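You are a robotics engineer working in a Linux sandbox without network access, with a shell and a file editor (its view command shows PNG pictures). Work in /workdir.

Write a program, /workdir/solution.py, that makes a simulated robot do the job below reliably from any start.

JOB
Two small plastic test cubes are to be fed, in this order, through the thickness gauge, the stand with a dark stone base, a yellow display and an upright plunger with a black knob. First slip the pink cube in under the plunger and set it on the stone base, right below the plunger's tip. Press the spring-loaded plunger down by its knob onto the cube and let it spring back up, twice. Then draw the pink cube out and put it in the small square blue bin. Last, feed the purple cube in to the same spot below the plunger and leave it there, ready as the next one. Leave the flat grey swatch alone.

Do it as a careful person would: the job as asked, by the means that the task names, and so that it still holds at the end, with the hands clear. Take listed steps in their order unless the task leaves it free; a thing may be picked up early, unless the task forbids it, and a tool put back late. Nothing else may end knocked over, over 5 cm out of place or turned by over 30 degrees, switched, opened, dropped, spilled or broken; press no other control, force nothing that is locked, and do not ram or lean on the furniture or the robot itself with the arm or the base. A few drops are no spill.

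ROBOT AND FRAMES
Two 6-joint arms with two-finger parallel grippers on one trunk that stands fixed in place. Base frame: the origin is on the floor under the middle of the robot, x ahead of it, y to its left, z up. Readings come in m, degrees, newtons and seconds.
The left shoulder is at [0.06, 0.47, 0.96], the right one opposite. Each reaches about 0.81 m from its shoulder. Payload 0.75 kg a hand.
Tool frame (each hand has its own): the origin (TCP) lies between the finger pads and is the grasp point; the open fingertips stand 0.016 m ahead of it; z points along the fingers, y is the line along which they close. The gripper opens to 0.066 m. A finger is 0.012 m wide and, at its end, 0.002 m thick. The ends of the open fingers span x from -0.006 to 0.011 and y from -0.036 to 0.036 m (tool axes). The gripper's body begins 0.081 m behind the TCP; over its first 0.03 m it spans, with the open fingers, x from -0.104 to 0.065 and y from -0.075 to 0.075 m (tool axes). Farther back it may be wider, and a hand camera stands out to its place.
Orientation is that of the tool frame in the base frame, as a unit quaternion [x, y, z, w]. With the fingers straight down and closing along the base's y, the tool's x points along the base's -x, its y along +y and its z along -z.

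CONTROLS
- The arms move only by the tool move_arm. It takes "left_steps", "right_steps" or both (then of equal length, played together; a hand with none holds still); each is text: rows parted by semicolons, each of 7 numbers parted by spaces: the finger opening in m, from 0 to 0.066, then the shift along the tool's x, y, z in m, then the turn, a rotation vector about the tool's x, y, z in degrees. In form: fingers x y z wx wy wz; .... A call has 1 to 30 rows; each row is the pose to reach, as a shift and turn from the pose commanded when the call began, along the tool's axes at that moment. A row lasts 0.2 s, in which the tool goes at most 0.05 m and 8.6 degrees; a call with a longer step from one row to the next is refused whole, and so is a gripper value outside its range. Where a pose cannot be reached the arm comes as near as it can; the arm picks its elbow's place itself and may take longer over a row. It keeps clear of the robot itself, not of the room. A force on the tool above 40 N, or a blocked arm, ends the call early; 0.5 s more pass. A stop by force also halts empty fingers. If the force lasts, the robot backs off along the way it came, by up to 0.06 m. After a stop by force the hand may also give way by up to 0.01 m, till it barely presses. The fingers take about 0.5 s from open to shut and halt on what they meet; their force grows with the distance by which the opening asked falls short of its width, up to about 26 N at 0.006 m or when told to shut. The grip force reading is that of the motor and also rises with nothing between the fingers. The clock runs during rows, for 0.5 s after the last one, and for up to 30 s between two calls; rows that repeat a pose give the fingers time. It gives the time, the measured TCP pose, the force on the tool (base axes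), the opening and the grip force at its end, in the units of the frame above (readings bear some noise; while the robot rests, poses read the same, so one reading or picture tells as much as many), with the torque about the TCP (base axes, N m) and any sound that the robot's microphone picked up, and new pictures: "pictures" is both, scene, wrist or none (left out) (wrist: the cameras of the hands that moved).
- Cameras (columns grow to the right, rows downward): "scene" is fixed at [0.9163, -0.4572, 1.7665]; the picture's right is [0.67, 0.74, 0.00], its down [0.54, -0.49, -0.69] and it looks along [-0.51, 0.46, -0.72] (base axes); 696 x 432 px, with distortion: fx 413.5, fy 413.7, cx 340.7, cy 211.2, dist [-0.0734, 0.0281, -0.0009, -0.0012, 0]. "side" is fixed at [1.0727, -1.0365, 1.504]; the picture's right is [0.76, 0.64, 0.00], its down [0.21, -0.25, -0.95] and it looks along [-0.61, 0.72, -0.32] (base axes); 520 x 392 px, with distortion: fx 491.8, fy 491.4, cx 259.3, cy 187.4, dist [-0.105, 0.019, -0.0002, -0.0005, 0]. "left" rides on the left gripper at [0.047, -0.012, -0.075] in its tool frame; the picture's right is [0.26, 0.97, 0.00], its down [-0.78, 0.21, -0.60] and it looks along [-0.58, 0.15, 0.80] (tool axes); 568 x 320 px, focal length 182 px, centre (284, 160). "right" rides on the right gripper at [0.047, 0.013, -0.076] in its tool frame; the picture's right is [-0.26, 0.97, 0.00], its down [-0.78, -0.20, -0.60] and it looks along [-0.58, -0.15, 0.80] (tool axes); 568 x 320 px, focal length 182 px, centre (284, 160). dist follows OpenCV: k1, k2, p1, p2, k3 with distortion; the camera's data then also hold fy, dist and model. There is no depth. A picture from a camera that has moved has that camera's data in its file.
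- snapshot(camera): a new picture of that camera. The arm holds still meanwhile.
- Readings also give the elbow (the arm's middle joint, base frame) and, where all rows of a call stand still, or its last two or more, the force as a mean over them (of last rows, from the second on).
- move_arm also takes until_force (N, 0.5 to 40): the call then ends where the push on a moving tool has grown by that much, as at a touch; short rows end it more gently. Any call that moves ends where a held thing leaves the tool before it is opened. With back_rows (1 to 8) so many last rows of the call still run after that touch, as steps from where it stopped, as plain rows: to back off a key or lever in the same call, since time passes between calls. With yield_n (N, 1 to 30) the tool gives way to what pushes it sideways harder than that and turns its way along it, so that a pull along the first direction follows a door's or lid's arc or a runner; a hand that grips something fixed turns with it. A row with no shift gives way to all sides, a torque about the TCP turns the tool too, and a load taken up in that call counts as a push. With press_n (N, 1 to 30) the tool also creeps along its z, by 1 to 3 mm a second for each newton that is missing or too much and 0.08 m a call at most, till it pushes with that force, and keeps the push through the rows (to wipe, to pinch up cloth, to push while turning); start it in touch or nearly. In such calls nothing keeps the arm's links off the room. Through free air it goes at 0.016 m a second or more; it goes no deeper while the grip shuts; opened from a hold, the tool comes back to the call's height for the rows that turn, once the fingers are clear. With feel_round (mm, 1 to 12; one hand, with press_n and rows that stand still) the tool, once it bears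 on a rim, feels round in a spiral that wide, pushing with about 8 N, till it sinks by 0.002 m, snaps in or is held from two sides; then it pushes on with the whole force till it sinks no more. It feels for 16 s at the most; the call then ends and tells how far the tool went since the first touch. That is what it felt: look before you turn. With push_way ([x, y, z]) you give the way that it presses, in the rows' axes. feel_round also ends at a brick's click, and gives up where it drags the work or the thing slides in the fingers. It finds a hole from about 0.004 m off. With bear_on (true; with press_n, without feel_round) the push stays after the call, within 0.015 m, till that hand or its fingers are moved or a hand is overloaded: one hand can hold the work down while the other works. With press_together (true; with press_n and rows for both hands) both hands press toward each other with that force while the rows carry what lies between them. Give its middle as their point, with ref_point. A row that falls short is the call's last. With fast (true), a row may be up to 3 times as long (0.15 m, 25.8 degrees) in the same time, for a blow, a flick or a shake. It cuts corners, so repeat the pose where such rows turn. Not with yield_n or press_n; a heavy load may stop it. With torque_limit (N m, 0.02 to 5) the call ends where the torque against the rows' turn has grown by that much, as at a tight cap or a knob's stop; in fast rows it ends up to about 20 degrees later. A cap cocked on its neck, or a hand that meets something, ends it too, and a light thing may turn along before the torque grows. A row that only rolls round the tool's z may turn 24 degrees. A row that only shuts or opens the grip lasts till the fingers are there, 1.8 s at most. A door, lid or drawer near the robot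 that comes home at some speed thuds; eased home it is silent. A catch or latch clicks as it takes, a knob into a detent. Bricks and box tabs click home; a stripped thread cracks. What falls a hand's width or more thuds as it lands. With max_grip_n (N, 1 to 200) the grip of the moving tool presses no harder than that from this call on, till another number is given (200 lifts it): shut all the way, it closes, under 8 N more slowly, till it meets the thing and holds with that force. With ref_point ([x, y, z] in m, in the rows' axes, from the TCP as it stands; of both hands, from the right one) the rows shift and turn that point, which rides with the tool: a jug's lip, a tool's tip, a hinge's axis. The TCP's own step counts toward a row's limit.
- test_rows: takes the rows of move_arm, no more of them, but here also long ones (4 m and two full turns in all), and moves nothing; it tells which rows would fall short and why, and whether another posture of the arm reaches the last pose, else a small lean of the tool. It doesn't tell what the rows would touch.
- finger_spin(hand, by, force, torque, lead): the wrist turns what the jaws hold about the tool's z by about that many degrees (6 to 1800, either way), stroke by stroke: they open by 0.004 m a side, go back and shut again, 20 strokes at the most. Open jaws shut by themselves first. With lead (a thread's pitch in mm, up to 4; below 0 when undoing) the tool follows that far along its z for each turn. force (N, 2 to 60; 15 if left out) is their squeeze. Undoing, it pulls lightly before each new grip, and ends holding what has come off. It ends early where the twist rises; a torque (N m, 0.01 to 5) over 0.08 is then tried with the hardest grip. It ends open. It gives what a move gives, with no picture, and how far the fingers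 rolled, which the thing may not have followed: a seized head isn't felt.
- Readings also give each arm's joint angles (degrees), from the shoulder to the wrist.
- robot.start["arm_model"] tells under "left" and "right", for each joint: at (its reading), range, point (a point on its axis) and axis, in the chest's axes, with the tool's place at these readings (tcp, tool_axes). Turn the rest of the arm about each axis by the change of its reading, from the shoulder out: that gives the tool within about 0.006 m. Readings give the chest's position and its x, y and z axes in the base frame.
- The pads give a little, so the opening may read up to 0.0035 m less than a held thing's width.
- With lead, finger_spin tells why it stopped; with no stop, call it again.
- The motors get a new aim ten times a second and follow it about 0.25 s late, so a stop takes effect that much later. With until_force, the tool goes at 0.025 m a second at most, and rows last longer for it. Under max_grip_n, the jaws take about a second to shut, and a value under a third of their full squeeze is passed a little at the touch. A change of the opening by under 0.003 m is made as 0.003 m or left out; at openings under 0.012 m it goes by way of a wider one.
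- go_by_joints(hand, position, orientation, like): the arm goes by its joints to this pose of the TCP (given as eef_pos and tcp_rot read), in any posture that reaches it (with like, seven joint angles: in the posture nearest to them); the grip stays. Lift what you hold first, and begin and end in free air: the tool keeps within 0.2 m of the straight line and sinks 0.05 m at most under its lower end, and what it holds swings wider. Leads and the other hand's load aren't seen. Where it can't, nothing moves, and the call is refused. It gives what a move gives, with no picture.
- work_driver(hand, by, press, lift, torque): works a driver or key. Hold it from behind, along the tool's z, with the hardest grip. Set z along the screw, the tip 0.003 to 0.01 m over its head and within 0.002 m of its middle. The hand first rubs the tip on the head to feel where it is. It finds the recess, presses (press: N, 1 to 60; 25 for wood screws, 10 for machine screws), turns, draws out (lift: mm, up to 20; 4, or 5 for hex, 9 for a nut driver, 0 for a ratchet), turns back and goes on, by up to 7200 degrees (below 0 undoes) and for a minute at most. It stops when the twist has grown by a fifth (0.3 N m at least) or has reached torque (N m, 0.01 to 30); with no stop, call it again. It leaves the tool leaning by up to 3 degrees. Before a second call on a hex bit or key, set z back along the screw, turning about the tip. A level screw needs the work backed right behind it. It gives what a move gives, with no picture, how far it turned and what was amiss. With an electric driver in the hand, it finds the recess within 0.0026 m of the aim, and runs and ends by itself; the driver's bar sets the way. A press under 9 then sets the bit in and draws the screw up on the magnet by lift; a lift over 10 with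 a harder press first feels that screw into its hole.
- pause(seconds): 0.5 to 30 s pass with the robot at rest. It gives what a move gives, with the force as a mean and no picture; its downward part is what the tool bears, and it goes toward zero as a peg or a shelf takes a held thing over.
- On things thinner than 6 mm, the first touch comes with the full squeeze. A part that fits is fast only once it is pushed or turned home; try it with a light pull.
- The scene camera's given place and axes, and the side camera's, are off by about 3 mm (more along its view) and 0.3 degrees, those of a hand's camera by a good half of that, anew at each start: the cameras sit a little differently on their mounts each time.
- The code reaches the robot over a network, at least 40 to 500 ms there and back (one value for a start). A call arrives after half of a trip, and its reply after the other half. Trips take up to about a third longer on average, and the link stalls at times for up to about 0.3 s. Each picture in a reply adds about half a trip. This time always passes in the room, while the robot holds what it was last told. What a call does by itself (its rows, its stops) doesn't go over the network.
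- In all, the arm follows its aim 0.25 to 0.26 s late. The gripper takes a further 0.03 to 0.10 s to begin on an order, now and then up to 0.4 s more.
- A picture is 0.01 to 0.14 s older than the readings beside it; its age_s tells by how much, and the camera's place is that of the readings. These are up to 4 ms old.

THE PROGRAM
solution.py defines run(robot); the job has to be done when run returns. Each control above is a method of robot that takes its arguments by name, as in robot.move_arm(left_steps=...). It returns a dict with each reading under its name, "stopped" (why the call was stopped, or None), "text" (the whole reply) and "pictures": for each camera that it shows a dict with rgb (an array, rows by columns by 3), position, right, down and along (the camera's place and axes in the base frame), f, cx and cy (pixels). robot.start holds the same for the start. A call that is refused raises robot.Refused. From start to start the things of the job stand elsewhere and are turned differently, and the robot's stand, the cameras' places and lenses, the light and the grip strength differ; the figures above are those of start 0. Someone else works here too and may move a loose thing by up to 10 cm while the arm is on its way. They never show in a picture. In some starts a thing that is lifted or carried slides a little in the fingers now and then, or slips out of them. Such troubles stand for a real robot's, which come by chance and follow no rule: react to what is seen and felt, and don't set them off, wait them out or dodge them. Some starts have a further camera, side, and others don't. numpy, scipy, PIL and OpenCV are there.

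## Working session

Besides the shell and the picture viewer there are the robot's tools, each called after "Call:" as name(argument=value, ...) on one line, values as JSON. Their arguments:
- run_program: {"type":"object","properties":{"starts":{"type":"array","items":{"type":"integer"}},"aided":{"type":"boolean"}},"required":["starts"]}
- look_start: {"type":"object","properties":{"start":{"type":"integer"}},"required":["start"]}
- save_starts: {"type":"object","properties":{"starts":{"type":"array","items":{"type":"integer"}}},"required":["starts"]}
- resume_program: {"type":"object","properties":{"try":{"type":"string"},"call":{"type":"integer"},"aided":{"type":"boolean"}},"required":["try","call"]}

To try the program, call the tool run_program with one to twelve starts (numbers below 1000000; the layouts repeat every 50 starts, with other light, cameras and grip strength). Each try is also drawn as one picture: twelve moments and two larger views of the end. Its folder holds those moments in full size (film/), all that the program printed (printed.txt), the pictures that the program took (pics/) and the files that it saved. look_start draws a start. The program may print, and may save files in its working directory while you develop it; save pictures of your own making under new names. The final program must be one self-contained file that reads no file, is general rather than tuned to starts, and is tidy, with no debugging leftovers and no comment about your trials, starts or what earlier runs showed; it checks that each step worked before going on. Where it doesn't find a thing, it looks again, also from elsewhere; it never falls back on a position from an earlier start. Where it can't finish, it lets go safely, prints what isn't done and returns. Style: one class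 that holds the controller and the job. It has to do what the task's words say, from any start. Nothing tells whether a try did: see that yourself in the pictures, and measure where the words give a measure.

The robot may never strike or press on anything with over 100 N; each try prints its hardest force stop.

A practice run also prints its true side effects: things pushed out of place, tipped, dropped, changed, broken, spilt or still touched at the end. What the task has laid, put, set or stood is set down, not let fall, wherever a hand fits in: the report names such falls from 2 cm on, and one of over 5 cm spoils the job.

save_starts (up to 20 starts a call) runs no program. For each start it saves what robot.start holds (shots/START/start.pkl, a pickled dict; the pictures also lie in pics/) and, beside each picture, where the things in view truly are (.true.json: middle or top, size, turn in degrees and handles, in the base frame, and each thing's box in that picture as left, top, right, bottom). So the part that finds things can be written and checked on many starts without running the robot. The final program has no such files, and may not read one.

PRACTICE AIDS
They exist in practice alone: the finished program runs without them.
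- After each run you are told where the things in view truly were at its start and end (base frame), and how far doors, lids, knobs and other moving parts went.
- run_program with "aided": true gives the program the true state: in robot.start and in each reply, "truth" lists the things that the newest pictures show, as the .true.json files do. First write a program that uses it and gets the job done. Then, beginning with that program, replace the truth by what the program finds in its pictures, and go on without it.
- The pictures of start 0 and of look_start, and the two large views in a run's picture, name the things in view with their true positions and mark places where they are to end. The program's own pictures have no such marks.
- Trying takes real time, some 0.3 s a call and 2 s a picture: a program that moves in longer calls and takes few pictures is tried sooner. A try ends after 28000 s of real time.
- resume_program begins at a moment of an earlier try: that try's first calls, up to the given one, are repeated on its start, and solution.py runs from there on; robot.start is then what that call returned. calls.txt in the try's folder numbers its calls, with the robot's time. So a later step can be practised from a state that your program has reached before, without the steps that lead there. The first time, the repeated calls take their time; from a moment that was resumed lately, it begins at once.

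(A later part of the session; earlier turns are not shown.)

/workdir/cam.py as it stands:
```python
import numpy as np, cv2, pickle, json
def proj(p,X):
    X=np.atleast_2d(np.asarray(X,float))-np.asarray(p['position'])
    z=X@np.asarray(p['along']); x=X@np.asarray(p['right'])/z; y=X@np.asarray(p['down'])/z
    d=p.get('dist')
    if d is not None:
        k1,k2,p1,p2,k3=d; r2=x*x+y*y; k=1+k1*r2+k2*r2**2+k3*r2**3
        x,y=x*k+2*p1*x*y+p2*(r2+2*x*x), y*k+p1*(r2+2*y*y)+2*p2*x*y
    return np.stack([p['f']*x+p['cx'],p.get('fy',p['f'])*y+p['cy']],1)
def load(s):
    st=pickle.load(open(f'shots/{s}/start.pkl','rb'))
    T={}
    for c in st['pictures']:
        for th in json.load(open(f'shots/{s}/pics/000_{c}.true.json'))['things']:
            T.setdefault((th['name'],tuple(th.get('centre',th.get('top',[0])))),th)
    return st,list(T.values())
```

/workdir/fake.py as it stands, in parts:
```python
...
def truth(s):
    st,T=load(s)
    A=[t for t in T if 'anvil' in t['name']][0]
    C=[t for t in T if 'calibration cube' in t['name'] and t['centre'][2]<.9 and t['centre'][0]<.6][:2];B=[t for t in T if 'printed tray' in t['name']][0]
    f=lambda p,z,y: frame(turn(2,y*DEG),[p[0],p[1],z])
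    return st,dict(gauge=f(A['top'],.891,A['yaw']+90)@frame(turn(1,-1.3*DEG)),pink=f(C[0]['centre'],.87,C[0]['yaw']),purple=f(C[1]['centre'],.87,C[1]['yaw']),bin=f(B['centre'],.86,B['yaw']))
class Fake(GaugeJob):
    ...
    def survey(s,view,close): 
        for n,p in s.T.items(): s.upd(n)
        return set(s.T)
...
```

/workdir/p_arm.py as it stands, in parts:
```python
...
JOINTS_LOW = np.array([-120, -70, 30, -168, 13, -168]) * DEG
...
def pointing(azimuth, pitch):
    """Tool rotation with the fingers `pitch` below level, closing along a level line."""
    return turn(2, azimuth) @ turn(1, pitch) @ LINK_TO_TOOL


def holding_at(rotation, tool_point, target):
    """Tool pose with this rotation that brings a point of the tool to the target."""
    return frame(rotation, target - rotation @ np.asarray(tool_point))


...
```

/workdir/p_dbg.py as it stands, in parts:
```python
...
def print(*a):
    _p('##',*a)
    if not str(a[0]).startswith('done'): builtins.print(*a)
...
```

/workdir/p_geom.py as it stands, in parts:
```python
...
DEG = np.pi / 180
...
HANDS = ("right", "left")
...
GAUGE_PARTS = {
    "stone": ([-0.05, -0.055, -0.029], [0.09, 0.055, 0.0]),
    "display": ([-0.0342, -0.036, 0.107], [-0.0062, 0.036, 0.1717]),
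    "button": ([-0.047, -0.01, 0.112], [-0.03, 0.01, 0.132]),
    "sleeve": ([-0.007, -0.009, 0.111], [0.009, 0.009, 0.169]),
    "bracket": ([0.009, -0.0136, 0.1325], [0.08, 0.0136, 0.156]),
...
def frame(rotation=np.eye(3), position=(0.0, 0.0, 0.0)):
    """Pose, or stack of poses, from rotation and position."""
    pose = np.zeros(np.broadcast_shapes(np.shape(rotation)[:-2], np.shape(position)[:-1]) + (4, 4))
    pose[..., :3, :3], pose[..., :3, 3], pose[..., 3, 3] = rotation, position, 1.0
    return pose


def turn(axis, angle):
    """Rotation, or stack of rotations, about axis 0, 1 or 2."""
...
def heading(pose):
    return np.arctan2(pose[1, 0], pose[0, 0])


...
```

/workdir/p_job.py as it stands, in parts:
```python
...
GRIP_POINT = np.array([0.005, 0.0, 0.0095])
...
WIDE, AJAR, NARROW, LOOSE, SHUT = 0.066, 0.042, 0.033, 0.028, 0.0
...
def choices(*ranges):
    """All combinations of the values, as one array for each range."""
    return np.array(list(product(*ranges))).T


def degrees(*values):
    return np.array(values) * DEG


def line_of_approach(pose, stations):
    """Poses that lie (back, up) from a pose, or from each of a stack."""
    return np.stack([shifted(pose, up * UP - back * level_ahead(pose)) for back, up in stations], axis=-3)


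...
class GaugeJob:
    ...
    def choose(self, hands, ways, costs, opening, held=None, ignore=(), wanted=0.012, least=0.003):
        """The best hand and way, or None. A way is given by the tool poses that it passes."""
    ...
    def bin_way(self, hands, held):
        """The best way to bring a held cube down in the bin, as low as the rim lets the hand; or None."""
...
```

```bash
cd /workdir && sed -n '/second time/,$p' runs/008_start4/dbg.txt | cut -c1-200 | head -70
```

```text
## done: press the plunger a second time
[139] look scene (0.2s) bin [650.8, 66.4, 861.2]/58 pink [472.0, 111.5, 902.7]/29 purple [460.0, -39.9, 870.8]/-9 
[139] travel left [415, 175, 974] az -40 pitch 50 q [-40, 1, 115, -1, 24, 1]
[144] look left (0.1s) bin [651.3, 66.2, 861.3]/57 gauge [475.3, 111.4, 890.8]/45 pink [472.4, 111.3, 902.7]/30 purple [460.6, -40.1, 870.9]/-9 err [-0.0, -0.0, 0.2, 1.8, -1.1, 2.3] [2.2, -0.4, -1.0]
   bin_way ['right'] ('right', 37.7, np.float64(17.9)) 0.0s
   bin_way ['left'] ('left', 22.4, np.float64(11.7)) 0.7s
[147] travel left [402, 71, 926] az 30 pitch 22 q [-70, 45, 71, 66, 88, -117]
[152] look left (0.1s) bin [651.9, 66.8, 861.3]/58 gauge [475.5, 111.3, 890.8]/45 pink [473.9, 109.8, 902.0]/29 err [0.0, -0.0, 0.2, 1.6, -1.1, 2.5] [2.2, -0.4, -0.9]
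   glide [444.4, 93.0, 916.2] miss [-2.3, -2.0, -6.0] F [6.0, -14.7, -3.6] w 0.0416
   glide [444.4, 93.0, 916.2] miss [-0.3, 1.0, -5.0] F [0.0, 1.5, -6.5] w 0.0416
   glide [444.4, 93.0, 916.2] miss [-0.0, 0.8, -1.9] F [-1.3, 2.1, -8.8] w 0.0416
[158] look left (0.1s) bin [653.2, 66.9, 861.1]/58 gauge [475.4, 111.4, 890.8]/45 pink [474.4, 109.7, 901.8]/28 err [0.0, -0.0, 0.2, 1.6, -1.0, 2.6] [2.2, -0.5, -0.8]
   glide [468.4, 106.3, 910.0] miss [0.3, -0.8, 1.7] F [1.4, -4.1, 4.7] w 0.0416
   glide [468.4, 106.3, 910.0] miss [0.4, -0.5, 0.1] F [-0.5, -0.9, 4.6] w 0.0416
   glide [402.1, 71.3, 925.9] miss [2.9, -0.3, -0.3] F [-6.0, 20.8, 2.5] w 0.0189
[167] look left (0.2s) bin [655.1, 67.0, 861.0]/59 gauge [475.4, 111.4, 890.8]/45 held [5.1, -1.1, 9.9] p-21 err [0.0, -0.1, 0.2, 1.6, -1.0, 2.6] [2.3, -0.5, -0.8]
   bin_way ['left'] ('left', 24.5, np.float64(11.0)) 0.6s
   bin_way ['left'] ('left', 24.5, np.float64(11.0)) 0.6s
[167] travel left [656, 68, 946] az -55 pitch 40 q [-29, 54, 38, -29, 45, 39]
[182] look left (0.1s) bin [651.4, 68.2, 861.1]/58 held [4.9, -1.1, 9.1] p-24 err [0.0, -0.1, 0.2, 1.6, -1.0, 2.6] [2.3, -0.5, -0.8]
   TEXT time: 184.2 | left_eef_pos: [0.6534, 0.0635, 0.9379] | left_tcp_rot: [0.396, 0.815, -0.215, 0.365] | left_wrist_force: [-7.0, 3.9, -1.1] | left_torque: [0.0, -0.29, 0.14] | left_gripper_width:
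## put the pink cube in the bin: stopped in row 2 (left hand): the force on the tool passed its limit at 40 N (the readings are from after the stop); the commanded pose is now the measured one
   glide [655.6, 67.9, 946.1] miss [-0.3, 0.9, 6.7] F [-2.8, 0.1, -8.9] w 0.0189
[186] look scene (0.1s) bin [650.8, 68.2, 861.1]/58 purple [460.1, -40.0, 870.9]/-9 
   bin_way ['left'] ('left', 27.9, np.float64(11.5)) 0.7s
   bin_way ['left'] ('left', 27.9, np.float64(11.5)) 0.8s
[186] travel left [650, 71, 944] az -55 pitch 36 q [-28, 50, 48, -38, 37, 48]
   TEXT time: 190.8 | left_eef_pos: [0.6446, 0.0682, 1.0478] | left_tcp_rot: [0.391, 0.795, -0.234, 0.4] | left_wrist_force: [-27.9, 13.6, -8.5] | left_torque: [-0.2, -0.19, 0.11] | left_gripper_width
## put the pink cube in the bin: stopped in row 8 (left hand): the force on the tool passed its limit at 40 N (the readings are from after the stop); the commanded pose is now the measured one
[191] look scene (0.1s) bin [650.2, 68.1, 861.0]/58 purple [459.6, -40.0, 870.9]/-9 
   bin_way ['left'] ('left', 27.9, np.float64(11.9)) 0.8s
   bin_way ['left'] ('left', 27.9, np.float64(11.9)) 0.8s
[191] travel left [650, 71, 944] az -55 pitch 36 q [-28, 50, 49, -38, 37, 48]
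[197] look left (0.1s) bin [649.3, 69.4, 861.0]/58 held [4.7, -1.1, 9.4] p-25 err [0.0, -0.1, 0.2, 1.6, -1.0, 2.6] [2.3, -0.5, -0.8]
   glide [649.8, 70.6, 939.2] miss [-0.8, 2.2, -7.0] F [-26.2, 13.8, -0.4] w 0.0189
   glide [649.8, 70.6, 939.2] miss [-0.1, -0.8, -0.5] F [-26.3, 13.8, -0.3] w 0.0189
[201] look left (0.2s) bin [649.5, 69.5, 860.9]/58 held [4.7, -1.0, 9.7] p-23 err [0.0, -0.1, 0.2, 1.6, -1.0, 2.6] [2.3, -0.5, -0.8]
   glide [649.1, 71.9, 926.0] miss [2.2, 0.3, 2.8] F [3.7, -2.9, 5.3] w 0.0189
   glide [649.1, 71.9, 926.0] miss [0.9, 0.8, 0.1] F [23.6, -10.7, -4.0] w 0.0189
   glide [649.1, 71.9, 914.0] miss [0.3, -1.5, 0.6] F [2.0, 0.1, 5.4] w 0.0189
   glide [649.8, 70.6, 944.2] miss [1.3, -3.5, 2.7] F [-27.3, 13.4, -1.0] w 0.0278
[210] look left (0.1s) bin [648.9, 69.9, 860.9]/58 err [0.0, -0.1, 0.2, 1.6, -1.0, 2.6] [2.3, -0.5, -0.8]
## done: put the pink cube in the bin
[210] look scene (0.1s) bin [648.6, 69.8, 860.8]/58 purple [459.0, -40.0, 870.9]/-9 
[214] travel left [402, -31, 933] az -9 pitch 35 q [-69, 38, 74, 62, 54, -93]
## set the purple cube under the plunger: there is no clear path for the left arm
[214] look scene (0.1s) bin [648.1, 69.7, 860.8]/58 purple [458.5, -40.1, 870.9]/-9 
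[214] travel left [383, 0, 942] az -20 pitch 50 q [-65, 27, 83, 39, 46, -66]
[226] look left (0.1s) gauge [475.4, 111.3, 890.8]/45 purple [459.9, -40.4, 871.4]/-10 err [-0.0, -0.0, 0.1, 1.5, -1.0, 2.5] [2.2, -0.7, -0.8]
## off_spot purple inf [-119.1, -95.8, -16.6]
[226] travel left [404, -31, 935] az -10 pitch 44 q [-67, 38, 69, 48, 55, -79]
[229] look left (0.2s) gauge [475.4, 111.4, 890.8]/45 purple [440.5, 29.3, 870.2]/-7 err [-0.0, -0.0, 0.1, 1.5, -1.0, 2.6] [2.1, -0.8, -0.8]
[229] travel left [383, 37, 933] az -7 pitch 35 q [-69, 26, 95, 68, 51, -104]
[233] look left (0.1s) bin [648.5, 68.6, 860.9]/58 gauge [475.3, 111.5, 890.8]/45 purple [440.2, 29.1, 870.3]/-7 err [0.1, -0.0, 0.1, 1.4, -1.0, 2.6] [2.2, -0.7, -0.5]
   glide [415.4, 32.3, 899.9] miss [2.7, 1.6, 0.5] F [-8.8, 13.7, 3.4] w 0.0419
   glide [415.4, 32.3, 899.9] miss [2.7, 0.7, 0.8] F [-5.0, 16.9, 2.3] w 0.0419
[237] look left (0.1s) bin [648.7, 68.5, 861.1]/58 gauge [475.3, 111.5, 890.8]/45 purple [439.6, 29.0, 870.7]/-7 err [0.1, -0.0, 0.0, 1.4, -1.0, 2.5] [2.3, -0.8, -0.4]
   glide [434.7, 29.6, 880.2] miss [0.8, 1.3, 0.0] F [-8.8, 15.5, 4.5] w 0.0419
   glide [436.3, 30.1, 910.7] miss [0.8, 0.4, -1.8] F [-1.1, 1.8, -10.4] w 0.0189
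[244] look left (0.2s) gauge [475.3, 111.5, 890.8]/45 held [4.6, -1.2, 8.5] p-36 err [0.1, 0.0, 0.0, 1.5, -1.0, 2.6] [2.2, -0.8, -0.3]
[244] travel left [376, 66, 930] az 25 pitch 20 q [-73, 42, 78, 69, 87, -120]
[248] look left (0.2s) bin [650.5, 68.3, 861.0]/59 gauge [475.3, 111.6, 890.8]/45 held [4.6, -1.2, 8.8] p-36 err [0.0, 0.0, -0.0, 1.4, -0.9, 2.6] [2.1, -0.6, -0.4]
   glide [429.8, 91.4, 923.6] miss [-0.4, -1.8, 1.2] F [1.3, -6.5, 3.3] w 0.0189
[251] look left (0.2s) bin [651.0, 68.1, 861.0]/59 gauge [475.4, 111.5, 890.8]/45 held [4.4, -1.4, 9.0] p-35 err [0.0, -0.0, -0.0, 1.4, -0.9, 2.7] [2.0, -0.4, -0.3]
   glide [465.8, 108.7, 918.3] miss [0.3, -0.9, 1.5] F [0.6, -3.5, 4.2] w 0.0189
[254] look left (0.3s) bin [651.8, 67.5, 861.1]/60 gauge [475.4, 111.5, 890.8]/45 held [4.0, -1.2, 9.5] p-35 err [0.0, 0.0, -0.0, 1.6, -0.9, 2.6] [2.1, -0.5, -0.2]
   glide [465.3, 108.2, 915.1] miss [0.5, -0.0, 0.0] F [1.8, -4.5, 4.9] w 0.0189
   glide [465.3, 108.2, 911.1] miss [0.1, -1.4, 1.8] F [-8.2, 17.6, 3.4] w 0.0189
   push at [465.1, 106.6, 912.6] miss [-0.2, -1.6, 2.7] F [-3.4, 7.3, 4.3]
   glide [375.6, 65.8, 930.6] miss [-0.5, 1.9, -3.4] F [-4.6, 19.6, 2.7] w 0.0419
```

```bash
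cd /workdir && sed -n '/second time/,/in the bin/p' runs/008_start1/dbg.txt | cut -c1-180 | tail -14; sed -n '/second time/,/in the bin/p' runs/008_start3/dbg.txt | cut -c1-180 | tail -16; grep -n "184\.\|190\.8" runs/008_start4/calls.txt | cut -c1-600; python3 - <<'E'
import pickle
st=pickle.load(open('shots/4/start.pkl','rb'))
import pprint; pprint.pprint(st['arm_model']['right'],width=200)
E
```

```text
[178] look right (0.2s) bin [647.3, 26.9, 860.9]/84 gauge [464.6, 60.2, 891.1]/46 held [3.9, -1.5, 7.7] p-20 err [0.8, -0.3, 0.2, -1.4, -0.1, 1.0] [0.3, 0.6, 0.6]
   glide [644.2, 13.0, 936.2] miss [-0.2, -0.5, -2.3] F [-25.3, -15.6, 1.5] w 0.0187
[180] look right (0.1s) bin [646.9, 26.7, 861.0]/84 held [4.3, -1.4, 6.6] p-21 err [0.8, -0.3, 0.2, -1.4, -0.1, 1.0] [0.3, 0.6, 0.6]
   glide [642.6, 14.0, 930.0] miss [-3.2, 1.0, -9.1] F [28.9, 14.3, -6.5] w 0.0187
   glide [642.6, 14.0, 930.0] miss [2.2, -1.6, 3.2] F [21.5, 12.0, -5.7] w 0.0187
   glide [642.6, 14.0, 930.0] miss [2.2, -3.0, 0.0] F [8.8, 4.2, -5.9] w 0.0187
   glide [642.6, 14.0, 930.0] miss [-2.9, 1.5, -3.5] F [10.0, 4.6, 3.0] w 0.0187
   glide [642.6, 14.0, 930.0] miss [-1.8, 1.1, -0.4] F [-1.0, 0.3, 3.3] w 0.0187
   glide [642.6, 14.0, 918.0] miss [0.0, -1.3, -0.9] F [4.2, 3.5, 5.3] w 0.0187
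   glide [606.6, -46.0, 941.2] miss [-1.4, 1.7, 3.6] F [20.2, 10.9, -6.5] w 0.0277
[193] look right (0.1s) bin [647.0, 27.2, 860.9]/83 gauge [464.3, 59.7, 891.1]/45 err [0.9, -0.3, 0.2, -1.4, -0.1, 0.9] [0.3, 0.6, 0.7]
[193] travel right [532, -85, 1002] az 40 pitch 60 q [39, 32, 59, 1, 59, -1]
[196] look right (0.2s) bin [647.0, 27.2, 860.8]/84 gauge [464.0, 60.8, 891.0]/45 err [0.8, -0.3, 0.2, -1.4, -0.0, 1.0] [0.3, 0.6, 0.5]
## done: put the pink cube in the bin
[158] look right (0.2s) bin [611.4, -190.1, 861.1]/10 gauge [521.3, -9.8, 890.9]/-0 held [6.0, -1.7, 9.0] p-20 err [-0.3, -0.1, -0.3, 0.2, -0.3, 1.9] [1.4, 0.8, -1.6]
   bin_way ['right'] ('right', 4.5, np.float64(1.6)) 0.2s
   bin_way ['right'] ('right', 4.5, np.float64(1.6)) 0.1s
[158] travel right [560, -186, 948] az -10 pitch 52 q [39, 29, 77, -36, 52, 66]
[162] look right (0.2s) bin [609.0, -187.6, 860.8]/9 held [6.5, -1.7, 7.9] p-19 err [-0.3, -0.1, -0.3, 0.2, -0.3, 1.9] [1.4, 0.8, -1.6]
   glide [628.9, -198.2, 943.0] miss [-2.0, -0.8, -1.4] F [-20.0, -12.8, -2.3] w 0.0191
[165] look right (0.1s) bin [606.9, -186.3, 860.8]/9 held [5.7, -1.8, 8.7] p-22 err [-0.3, -0.1, -0.3, 0.2, -0.3, 1.9] [1.4, 0.8, -1.6]
   glide [624.5, -194.4, 906.2] miss [-1.5, 0.7, -4.7] F [4.0, 3.8, 3.5] w 0.0191
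   glide [624.5, -194.4, 906.2] miss [0.6, 3.1, 0.5] F [-1.1, 0.5, -7.4] w 0.0191
   glide [624.5, -194.4, 906.2] miss [2.3, -0.0, 2.1] F [13.9, 10.1, -5.5] w 0.0189
   glide [624.5, -194.4, 906.2] miss [-0.4, -1.5, 0.1] F [21.6, 14.8, -3.2] w 0.0189
   glide [624.5, -194.4, 894.2] miss [-0.7, -0.3, 2.9] F [1.6, 1.7, 5.9] w 0.0189
   glide [624.5, -194.4, 894.2] miss [-0.9, -0.3, -0.9] F [-5.6, -2.6, 3.5] w 0.0189
   glide [560.0, -186.0, 948.0] miss [1.5, 0.6, 5.3] F [17.1, 14.0, -1.0] w 0.0278
[178] look right (0.2s) bin [607.2, -187.1, 860.8]/9 err [-0.3, -0.1, -0.3, 0.2, -0.3, 1.9] [1.4, 0.8, -1.6]
## done: put the pink cube in the bin
97:97 184.2 s move_arm
100:100 190.8 s move_arm
{'at': [0.09, -19.28, 0.0, 90.77, 0.0, 108.88, -0.26],
 'axis': [[0.0, 0.0, 1.0], [-0.0016, 1.0, 0.0], [0.0, 0.0, 0.0], [-0.0016, 1.0, 0.0], [0.9483, 0.0015, 0.3174], [-0.0016, 1.0, 0.0], [-0.0065, -0.0001, -1.0]],
 'point': [[0.06, -0.47, -0.0481], [0.06, -0.47, 0.0], [0.06, -0.47, 0.0], [0.0172, -0.4701, 0.3028], [0.2068, -0.4698, 0.3663], [0.3017, -0.4696, 0.3981], [0.301, -0.4696, 0.2933]],
 'range': [[-175.0, 175.0], [-104.0, 70.0], [0.0, 0.0], [2.0, 178.0], [-175.0, 175.0], [-105.0, 126.0], [-175.0, 175.0]],
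 'slides': [False, False, False, False, False, False, False],
 'tcp': [0.3004, -0.4696, 0.1983],
 'tool_axes': [[-1.0, -0.0054, 0.0057], [-0.0054, 1.0, 0.0], [-0.0057, -0.0001, -1.0]]}
```

```bash
cd /workdir && cat > w/stone.py <<'E'
import sys; sys.path.insert(0,'.')
from fake import *
import collections
G=collections.OrderedDict()
for n in range(50):
    st,T=truth(n); g=T['gauge']; G.setdefault((round(g[0,3],2),round(g[1,3],2),round(heading(g)/DEG)),[]).append(n)
print({k:len(v) for k,v in G.items()})
def cand(j,cube,skewmax,rolls,gp,pitches):
    az,pitch,roll=choices(np.arange(-135,136,5)*DEG,degrees(*pitches),degrees(*rolls))
    skew=(az-heading(cube)+np.pi/4)%(np.pi/2)-np.pi/4
    k=np.abs(skew)<=skewmax*DEG+1e-6; az,pitch,roll,skew=az[k],pitch[k],roll[k],skew[k]
    R=pointing(az,pitch)@turn(2,roll)
    ways=line_of_approach(holding_at(R,gp,cube[:3,3]),((0.074, 0.015), (0.05, 0.01), (0.027, 0.006), (0, 0)))
    return j.choose(HANDS,ways,7*np.abs(skew)+7*np.abs(roll),NARROW,ignore=('pink',),wanted=0.003)
P=(19,25,32,40,50,62)
for key,ns in list(G.items())[int(sys.argv[1])::2]:
    j=Fake(ns[0],'none'); del j.things['purple'] if False else None
E
sed -i '$d' w/stone.py; cat >> w/stone.py <<'E'
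    j=Fake(ns[0],'none'); j.survey(None,0); j.things={'gauge':j.T['gauge']}
    for yaw in (-10,):
        print(key,'yaw',yaw)
        for y in np.arange(.045,-.046,-.015):
            row=''
            for x in np.arange(-.04,.081,.01):
                if np.hypot(x-.0656,y)<.023: row+='#'; continue
                c=j.T['gauge']@frame(turn(2,yaw*DEG),[x,y,.01])
                for ch,a in (('.',(12,(0,),GRIP_POINT,P)),('s',(25,(0,),GRIP_POINT,P)),('S',(45,(0,),GRIP_POINT,P)),('r',(45,(-15,15),GRIP_POINT,P)),('R',(45,(-25,25),GRIP_POINT+[0,0,.005],P))):
                    if cand(j,c,*a): row+=ch; break
                else: row+='X'
            print('  ',row,flush=True)
E
(OMP_NUM_THREADS=1 timeout 550 python3 w/stone.py 0 > w/s0.txt 2>&1 &); OMP_NUM_THREADS=1 timeout 550 python3 w/stone.py 1 > w/s1.txt 2>&1; sleep 20; cat w/s0.txt w/s1.txt
```

```text
{(np.float64(0.52), np.float64(-0.01), 0): 25, (np.float64(0.47), np.float64(0.06), 45): 13, (np.float64(0.47), np.float64(0.11), 45): 4, (np.float64(0.52), np.float64(0.13), 0): 1, (np.float64(0.52), np.float64(0.06), 0): 3, (np.float64(0.52), np.float64(0.11), 45): 1, (np.float64(0.52), np.float64(0.01), 45): 1, (np.float64(0.52), np.float64(0.06), 45): 1, (np.float64(0.47), np.float64(0.16), 45): 1}
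(np.float64(0.52), np.float64(-0.01), 0) yaw -10
   ..........sss
   ..........s.s
   ........S####
   ........X####
   ........s####
   .............
   .............
(np.float64(0.47), np.float64(0.11), 45) yaw -10
   ..........sss
   ..........sSS
   ........S####
   .......RX####
   .......Sr####
   ......SSSSXXX
   ......SSSSSSX
(np.float64(0.52), np.float64(0.06), 0) yaw -10
   ..........sss
   ..........sss
   ........S####
   ........X####
   ........s####
   .............
   .............
(np.float64(0.52), np.float64(0.01), 45) yaw -10
   ..........sss
   .......sssssS
   .......sS####
   ......sRX####
   ......sSS####
   ......sSSSXXX
   ......sSSSSSS
(np.float64(0.47), np.float64(0.16), 45) yaw -10
   ..........sss
   ..........sss
   ........S####
   .......RX####
   .......RX####
   .......rrXXXX
   .......SSXXXX
{(np.float64(0.52), np.float64(-0.01), 0): 25, (np.float64(0.47), np.float64(0.06), 45): 13, (np.float64(0.47), np.float64(0.11), 45): 4, (np.float64(0.52), np.float64(0.13), 0): 1, (np.float64(0.52), np.float64(0.06), 0): 3, (np.float64(0.52), np.float64(0.11), 45): 1, (np.float64(0.52), np.float64(0.01), 45): 1, (np.float64(0.52), np.float64(0.06), 45): 1, (np.float64(0.47), np.float64(0.16), 45): 1}
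(np.float64(0.47), np.float64(0.06), 45) yaw -10
   ..........sss
   .......sssSSS
   .......sS####
   .......RX####
   .......sS####
   .......sSSXXX
   ......ssSSSSS
(np.float64(0.52), np.float64(0.13), 0) yaw -10
   ..........sss
   ..........sss
   ........S####
   ........X####
   ........s####
   ...........sR
   ............s
(np.float64(0.52), np.float64(0.11), 45) yaw -10
   ..........sss
   ..........sSs
   ........S####
   .......RX####
   ......SRX####
   ......SrrXXXX
   ......SSSXXXX
(np.float64(0.52), np.float64(0.06), 45) yaw -10
   ..........sss
   .........sSSS
   ........S####
   .......RX####
   ......Srr####
   ......sSSXXXX
   ......sSSSSXX
```

```bash
cd /workdir && cat > w/stone.py <<'E'
import sys; sys.path.insert(0,'.')
import fake
from fake import *
import collections
G=collections.OrderedDict()
for n in range(50):
    st,T=truth(n); g=T['gauge']; G.setdefault((float(round(g[0,3],2)),float(round(g[1,3],2)),round(heading(g)/DEG)),[]).append(n)
ROUND=int(sys.argv[2])
bd=fake.box_distance
def bd2(p,box):
    if ROUND and box is GAUGE_PARTS['column']: return bd(p,([.0656,0,0],[.0656,0,.185]))-.011
    if ROUND and box is GAUGE_PARTS['display']: return bd(p,(np.add(box[0],.008),np.subtract(box[1],.008)))-.008
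    return bd(p,box)
fake.box_distance=bd2
def cand(j,cube,skewmax,rolls,gps,opening):
    az,pitch,roll,g=choices(np.arange(-135,136,5)*DEG,degrees(*P),degrees(*rolls),range(len(gps)))
    skew=(az-heading(cube)+np.pi/4)%(np.pi/2)-np.pi/4
    k=np.abs(skew)<=skewmax*DEG+1e-6; az,pitch,roll,skew,g=az[k],pitch[k],roll[k],skew[k],g[k]
    R=pointing(az,pitch)@turn(2,roll)
    gp=np.array(gps)[g.astype(int)]
    ways=line_of_approach(frame(R,cube[:3,3]-(R@gp[...,None])[...,0]),((0.074, 0.015), (0.05, 0.01), (0.027, 0.006), (0, 0)))
    return j.choose(HANDS,ways,7*np.abs(skew)+7*np.abs(roll),opening,ignore=('pink',),wanted=0.003)
P=(19,25,32,40,50,62); g0=GRIP_POINT; off=[g0+[0,.017,0],g0-[0,.017,0]]
for key,ns in [list(G.items())[i] for i in eval(sys.argv[1])]:
    j=Fake(ns[0],'none'); j.survey(None,0); j.things={'gauge':j.T['gauge']}
    for yaw in (-10,):
        print(key,'yaw',yaw,'round',ROUND)
        for y in (.015,.0075,0,-.0075,-.015,-.025,-.035,-.045):
            row=''
            for x in np.arange(.01,.081,.01):
                if np.hypot(x-.0656,y)<.023: row+='#'; continue
                c=j.T['gauge']@frame(turn(2,yaw*DEG),[x,y,.01])
                for ch,a in (('.',(12,(0,),[g0],NARROW)),('s',(25,(0,),[g0],NARROW)),('S',(45,(0,),[g0],NARROW)),('o',(45,(0,),off,WIDE)),('t',(45,(0,),[g0+[0,0,.007]],NARROW)),('T',(45,(0,),[o+[0,0,.007] for o in off],WIDE)),('O',(45,(-15,15),[o+[0,0,.005] for o in off],WIDE))):
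                    if cand(j,c,*a): row+=ch; break
                else: row+='X'
            print('  ',row,flush=True)
E
(OMP_NUM_THREADS=1 timeout 550 python3 w/stone.py 0,1,2,5 0 > w/s0.txt 2>&1 &); OMP_NUM_THREADS=1 timeout 550 python3 w/stone.py 0,1,2,5 1 > w/s1.txt 2>&1; sleep 30; paste w/s0.txt w/s1.txt
```

```text
(0.52, -0.01, 0) yaw -10 round 0	(0.52, -0.01, 0) yaw -10 round 1
   ...S####	   ...S####
   ..so####	   ...o####
   ...o####	   ...o####
   ...o####	   ...o####
   ...s####	   ....####
   ........	   ........
   ........	   ........
   ........	   ........
(0.47, 0.06, 45) yaw -10 round 0	(0.47, 0.06, 45) yaw -10 round 1
   ..sS####	   ...S####
   ..So####	   ..so####
   ..oo####	   ..So####
   ..so####	   ..so####
   ..sS####	   ..sS####
   ..sSSooX	   ..sSSooX
   ..sSSSSS	   ..sSSSSS
   .ssSSSSS	   .ssSSSSS
(0.47, 0.11, 45) yaw -10 round 0	(0.47, 0.11, 45) yaw -10 round 1
   ...S####	   ...S####
   ..So####	   ...o####
   ..oo####	   ..So####
   ..oo####	   ..oo####
   ..So####	   ..So####
   .SSSSoTT	   .SSSSosT
   .SSSSStX	   .SSSSStX
   .SSSSSST	   .SSSSSST
(0.52, 0.11, 45) yaw -10 round 0	(0.52, 0.11, 45) yaw -10 round 1
   ...S####	   ...S####
   ..So####	   ...o####
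   ..oo####	   ..So####
   .ooo####	   ..oo####
   .Soo####	   .Soo####
   .SoToooT	   .SoToosT
   .SSoTTtX	   .SSoTTtX
   .SSStXXX	   .SSStXXX
```

```bash
cd /workdir && cat > w/far.py <<'E'
import sys; sys.path.insert(0,'.')
import fake
from fake import *
for n in eval(sys.argv[1]):
    j=Fake(n,'none'); j.survey(None,0); del j.things['pink']
    hold=frame(pointing(0,22*DEG).T,GRIP_POINT); o=f"{n} bin {j.T['bin'][:2,3].round(3)}"
    for q in (30,40,45,50,56,62):
        JOINTS_LOW[2]=q*DEG; o+=f" |{q}:"
        for h in HANDS:
            w=j.bin_way([h],hold)
            if w: o+=f" {h[0]}{w.lift*1000:.0f}/p{-np.degrees(np.arcsin(w.rotation[2,2])):.0f}"
    print(o,flush=True)
E
(OMP_NUM_THREADS=1 timeout 550 python3 w/far.py 1,4,5,12,17,22,26 > w/s0.txt 2>&1 &); OMP_NUM_THREADS=1 timeout 550 python3 w/far.py 28,29,31,32,35,39,47,9 > w/s1.txt 2>&1; sleep 3; cat w/s0.txt w/s1.txt
```

```text
1 bin [0.65  0.023] |30: r32/p28 |40: r38/p24 |45: r38/p20 |50: r43/p28 |56: |62:
4 bin [0.644 0.064] |30: r37/p24 l28/p44 |40: r38/p20 l28/p44 |45: l27/p36 |50: l27/p36 |56: l30/p32 |62: l35/p32
5 bin [0.645 0.017] |30: r27/p36 |40: r31/p36 |45: r37/p24 |50: r38/p20 |56: r38/p20 |62:
12 bin [ 0.663 -0.051] |30: r18/p40 |40: r23/p40 |45: r26/p32 |50: r27/p36 |56: r32/p28 |62: r34/p24
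17 bin [ 0.646 -0.025] |30: r21/p36 |40: r27/p36 |45: r28/p32 |50: r30/p28 |56: r35/p32 |62: r37/p20
22 bin [ 0.646 -0.03 ] |30: r21/p36 l36/p20 |40: r25/p36 l41/p20 |45: r27/p36 |50: r30/p32 |56: r33/p32 |62: r36/p28
26 bin [ 0.667 -0.066] |30: r18/p40 |40: r18/p40 |45: r21/p36 |50: r28/p32 |56: r30/p32 |62: r33/p32
28 bin [0.663 0.041] |30: r38/p24 l32/p28 |40: r38/p20 l32/p28 |45: r38/p20 l32/p28 |50: l34/p24 |56: |62:
29 bin [ 0.643 -0.057] |30: r15/p44 |40: r15/p44 |45: r20/p44 |50: r20/p40 |56: r27/p36 |62: r30/p28
31 bin [ 0.68  -0.077] |30: r25/p40 |40: r27/p36 |45: r27/p36 |50: r30/p32 |56: r34/p24 |62: r38/p20
32 bin [ 0.672 -0.049] |30: r23/p40 |40: r28/p32 |45: r26/p32 |50: r31/p36 |56: r33/p32 |62: r38/p24
35 bin [ 0.651 -0.064] |30: r15/p40 |40: r20/p40 |45: r23/p36 |50: r25/p36 |56: r28/p32 |62: r33/p32
39 bin [ 0.686 -0.081] |30: r25/p40 |40: r27/p36 |45: r29/p36 |50: r31/p36 |56: r35/p24 |62: r38/p24
47 bin [0.662 0.133] |30: l24/p48 |40: l26/p44 |45: l31/p44 |50: l32/p40 |56: l28/p44 |62: l38/p44
9 bin [ 0.566 -0.212] |30: r2/p64 |40: r2/p64 |45: r2/p64 |50: r2/p64 |56: r2/p64 |62: r2/p64
```

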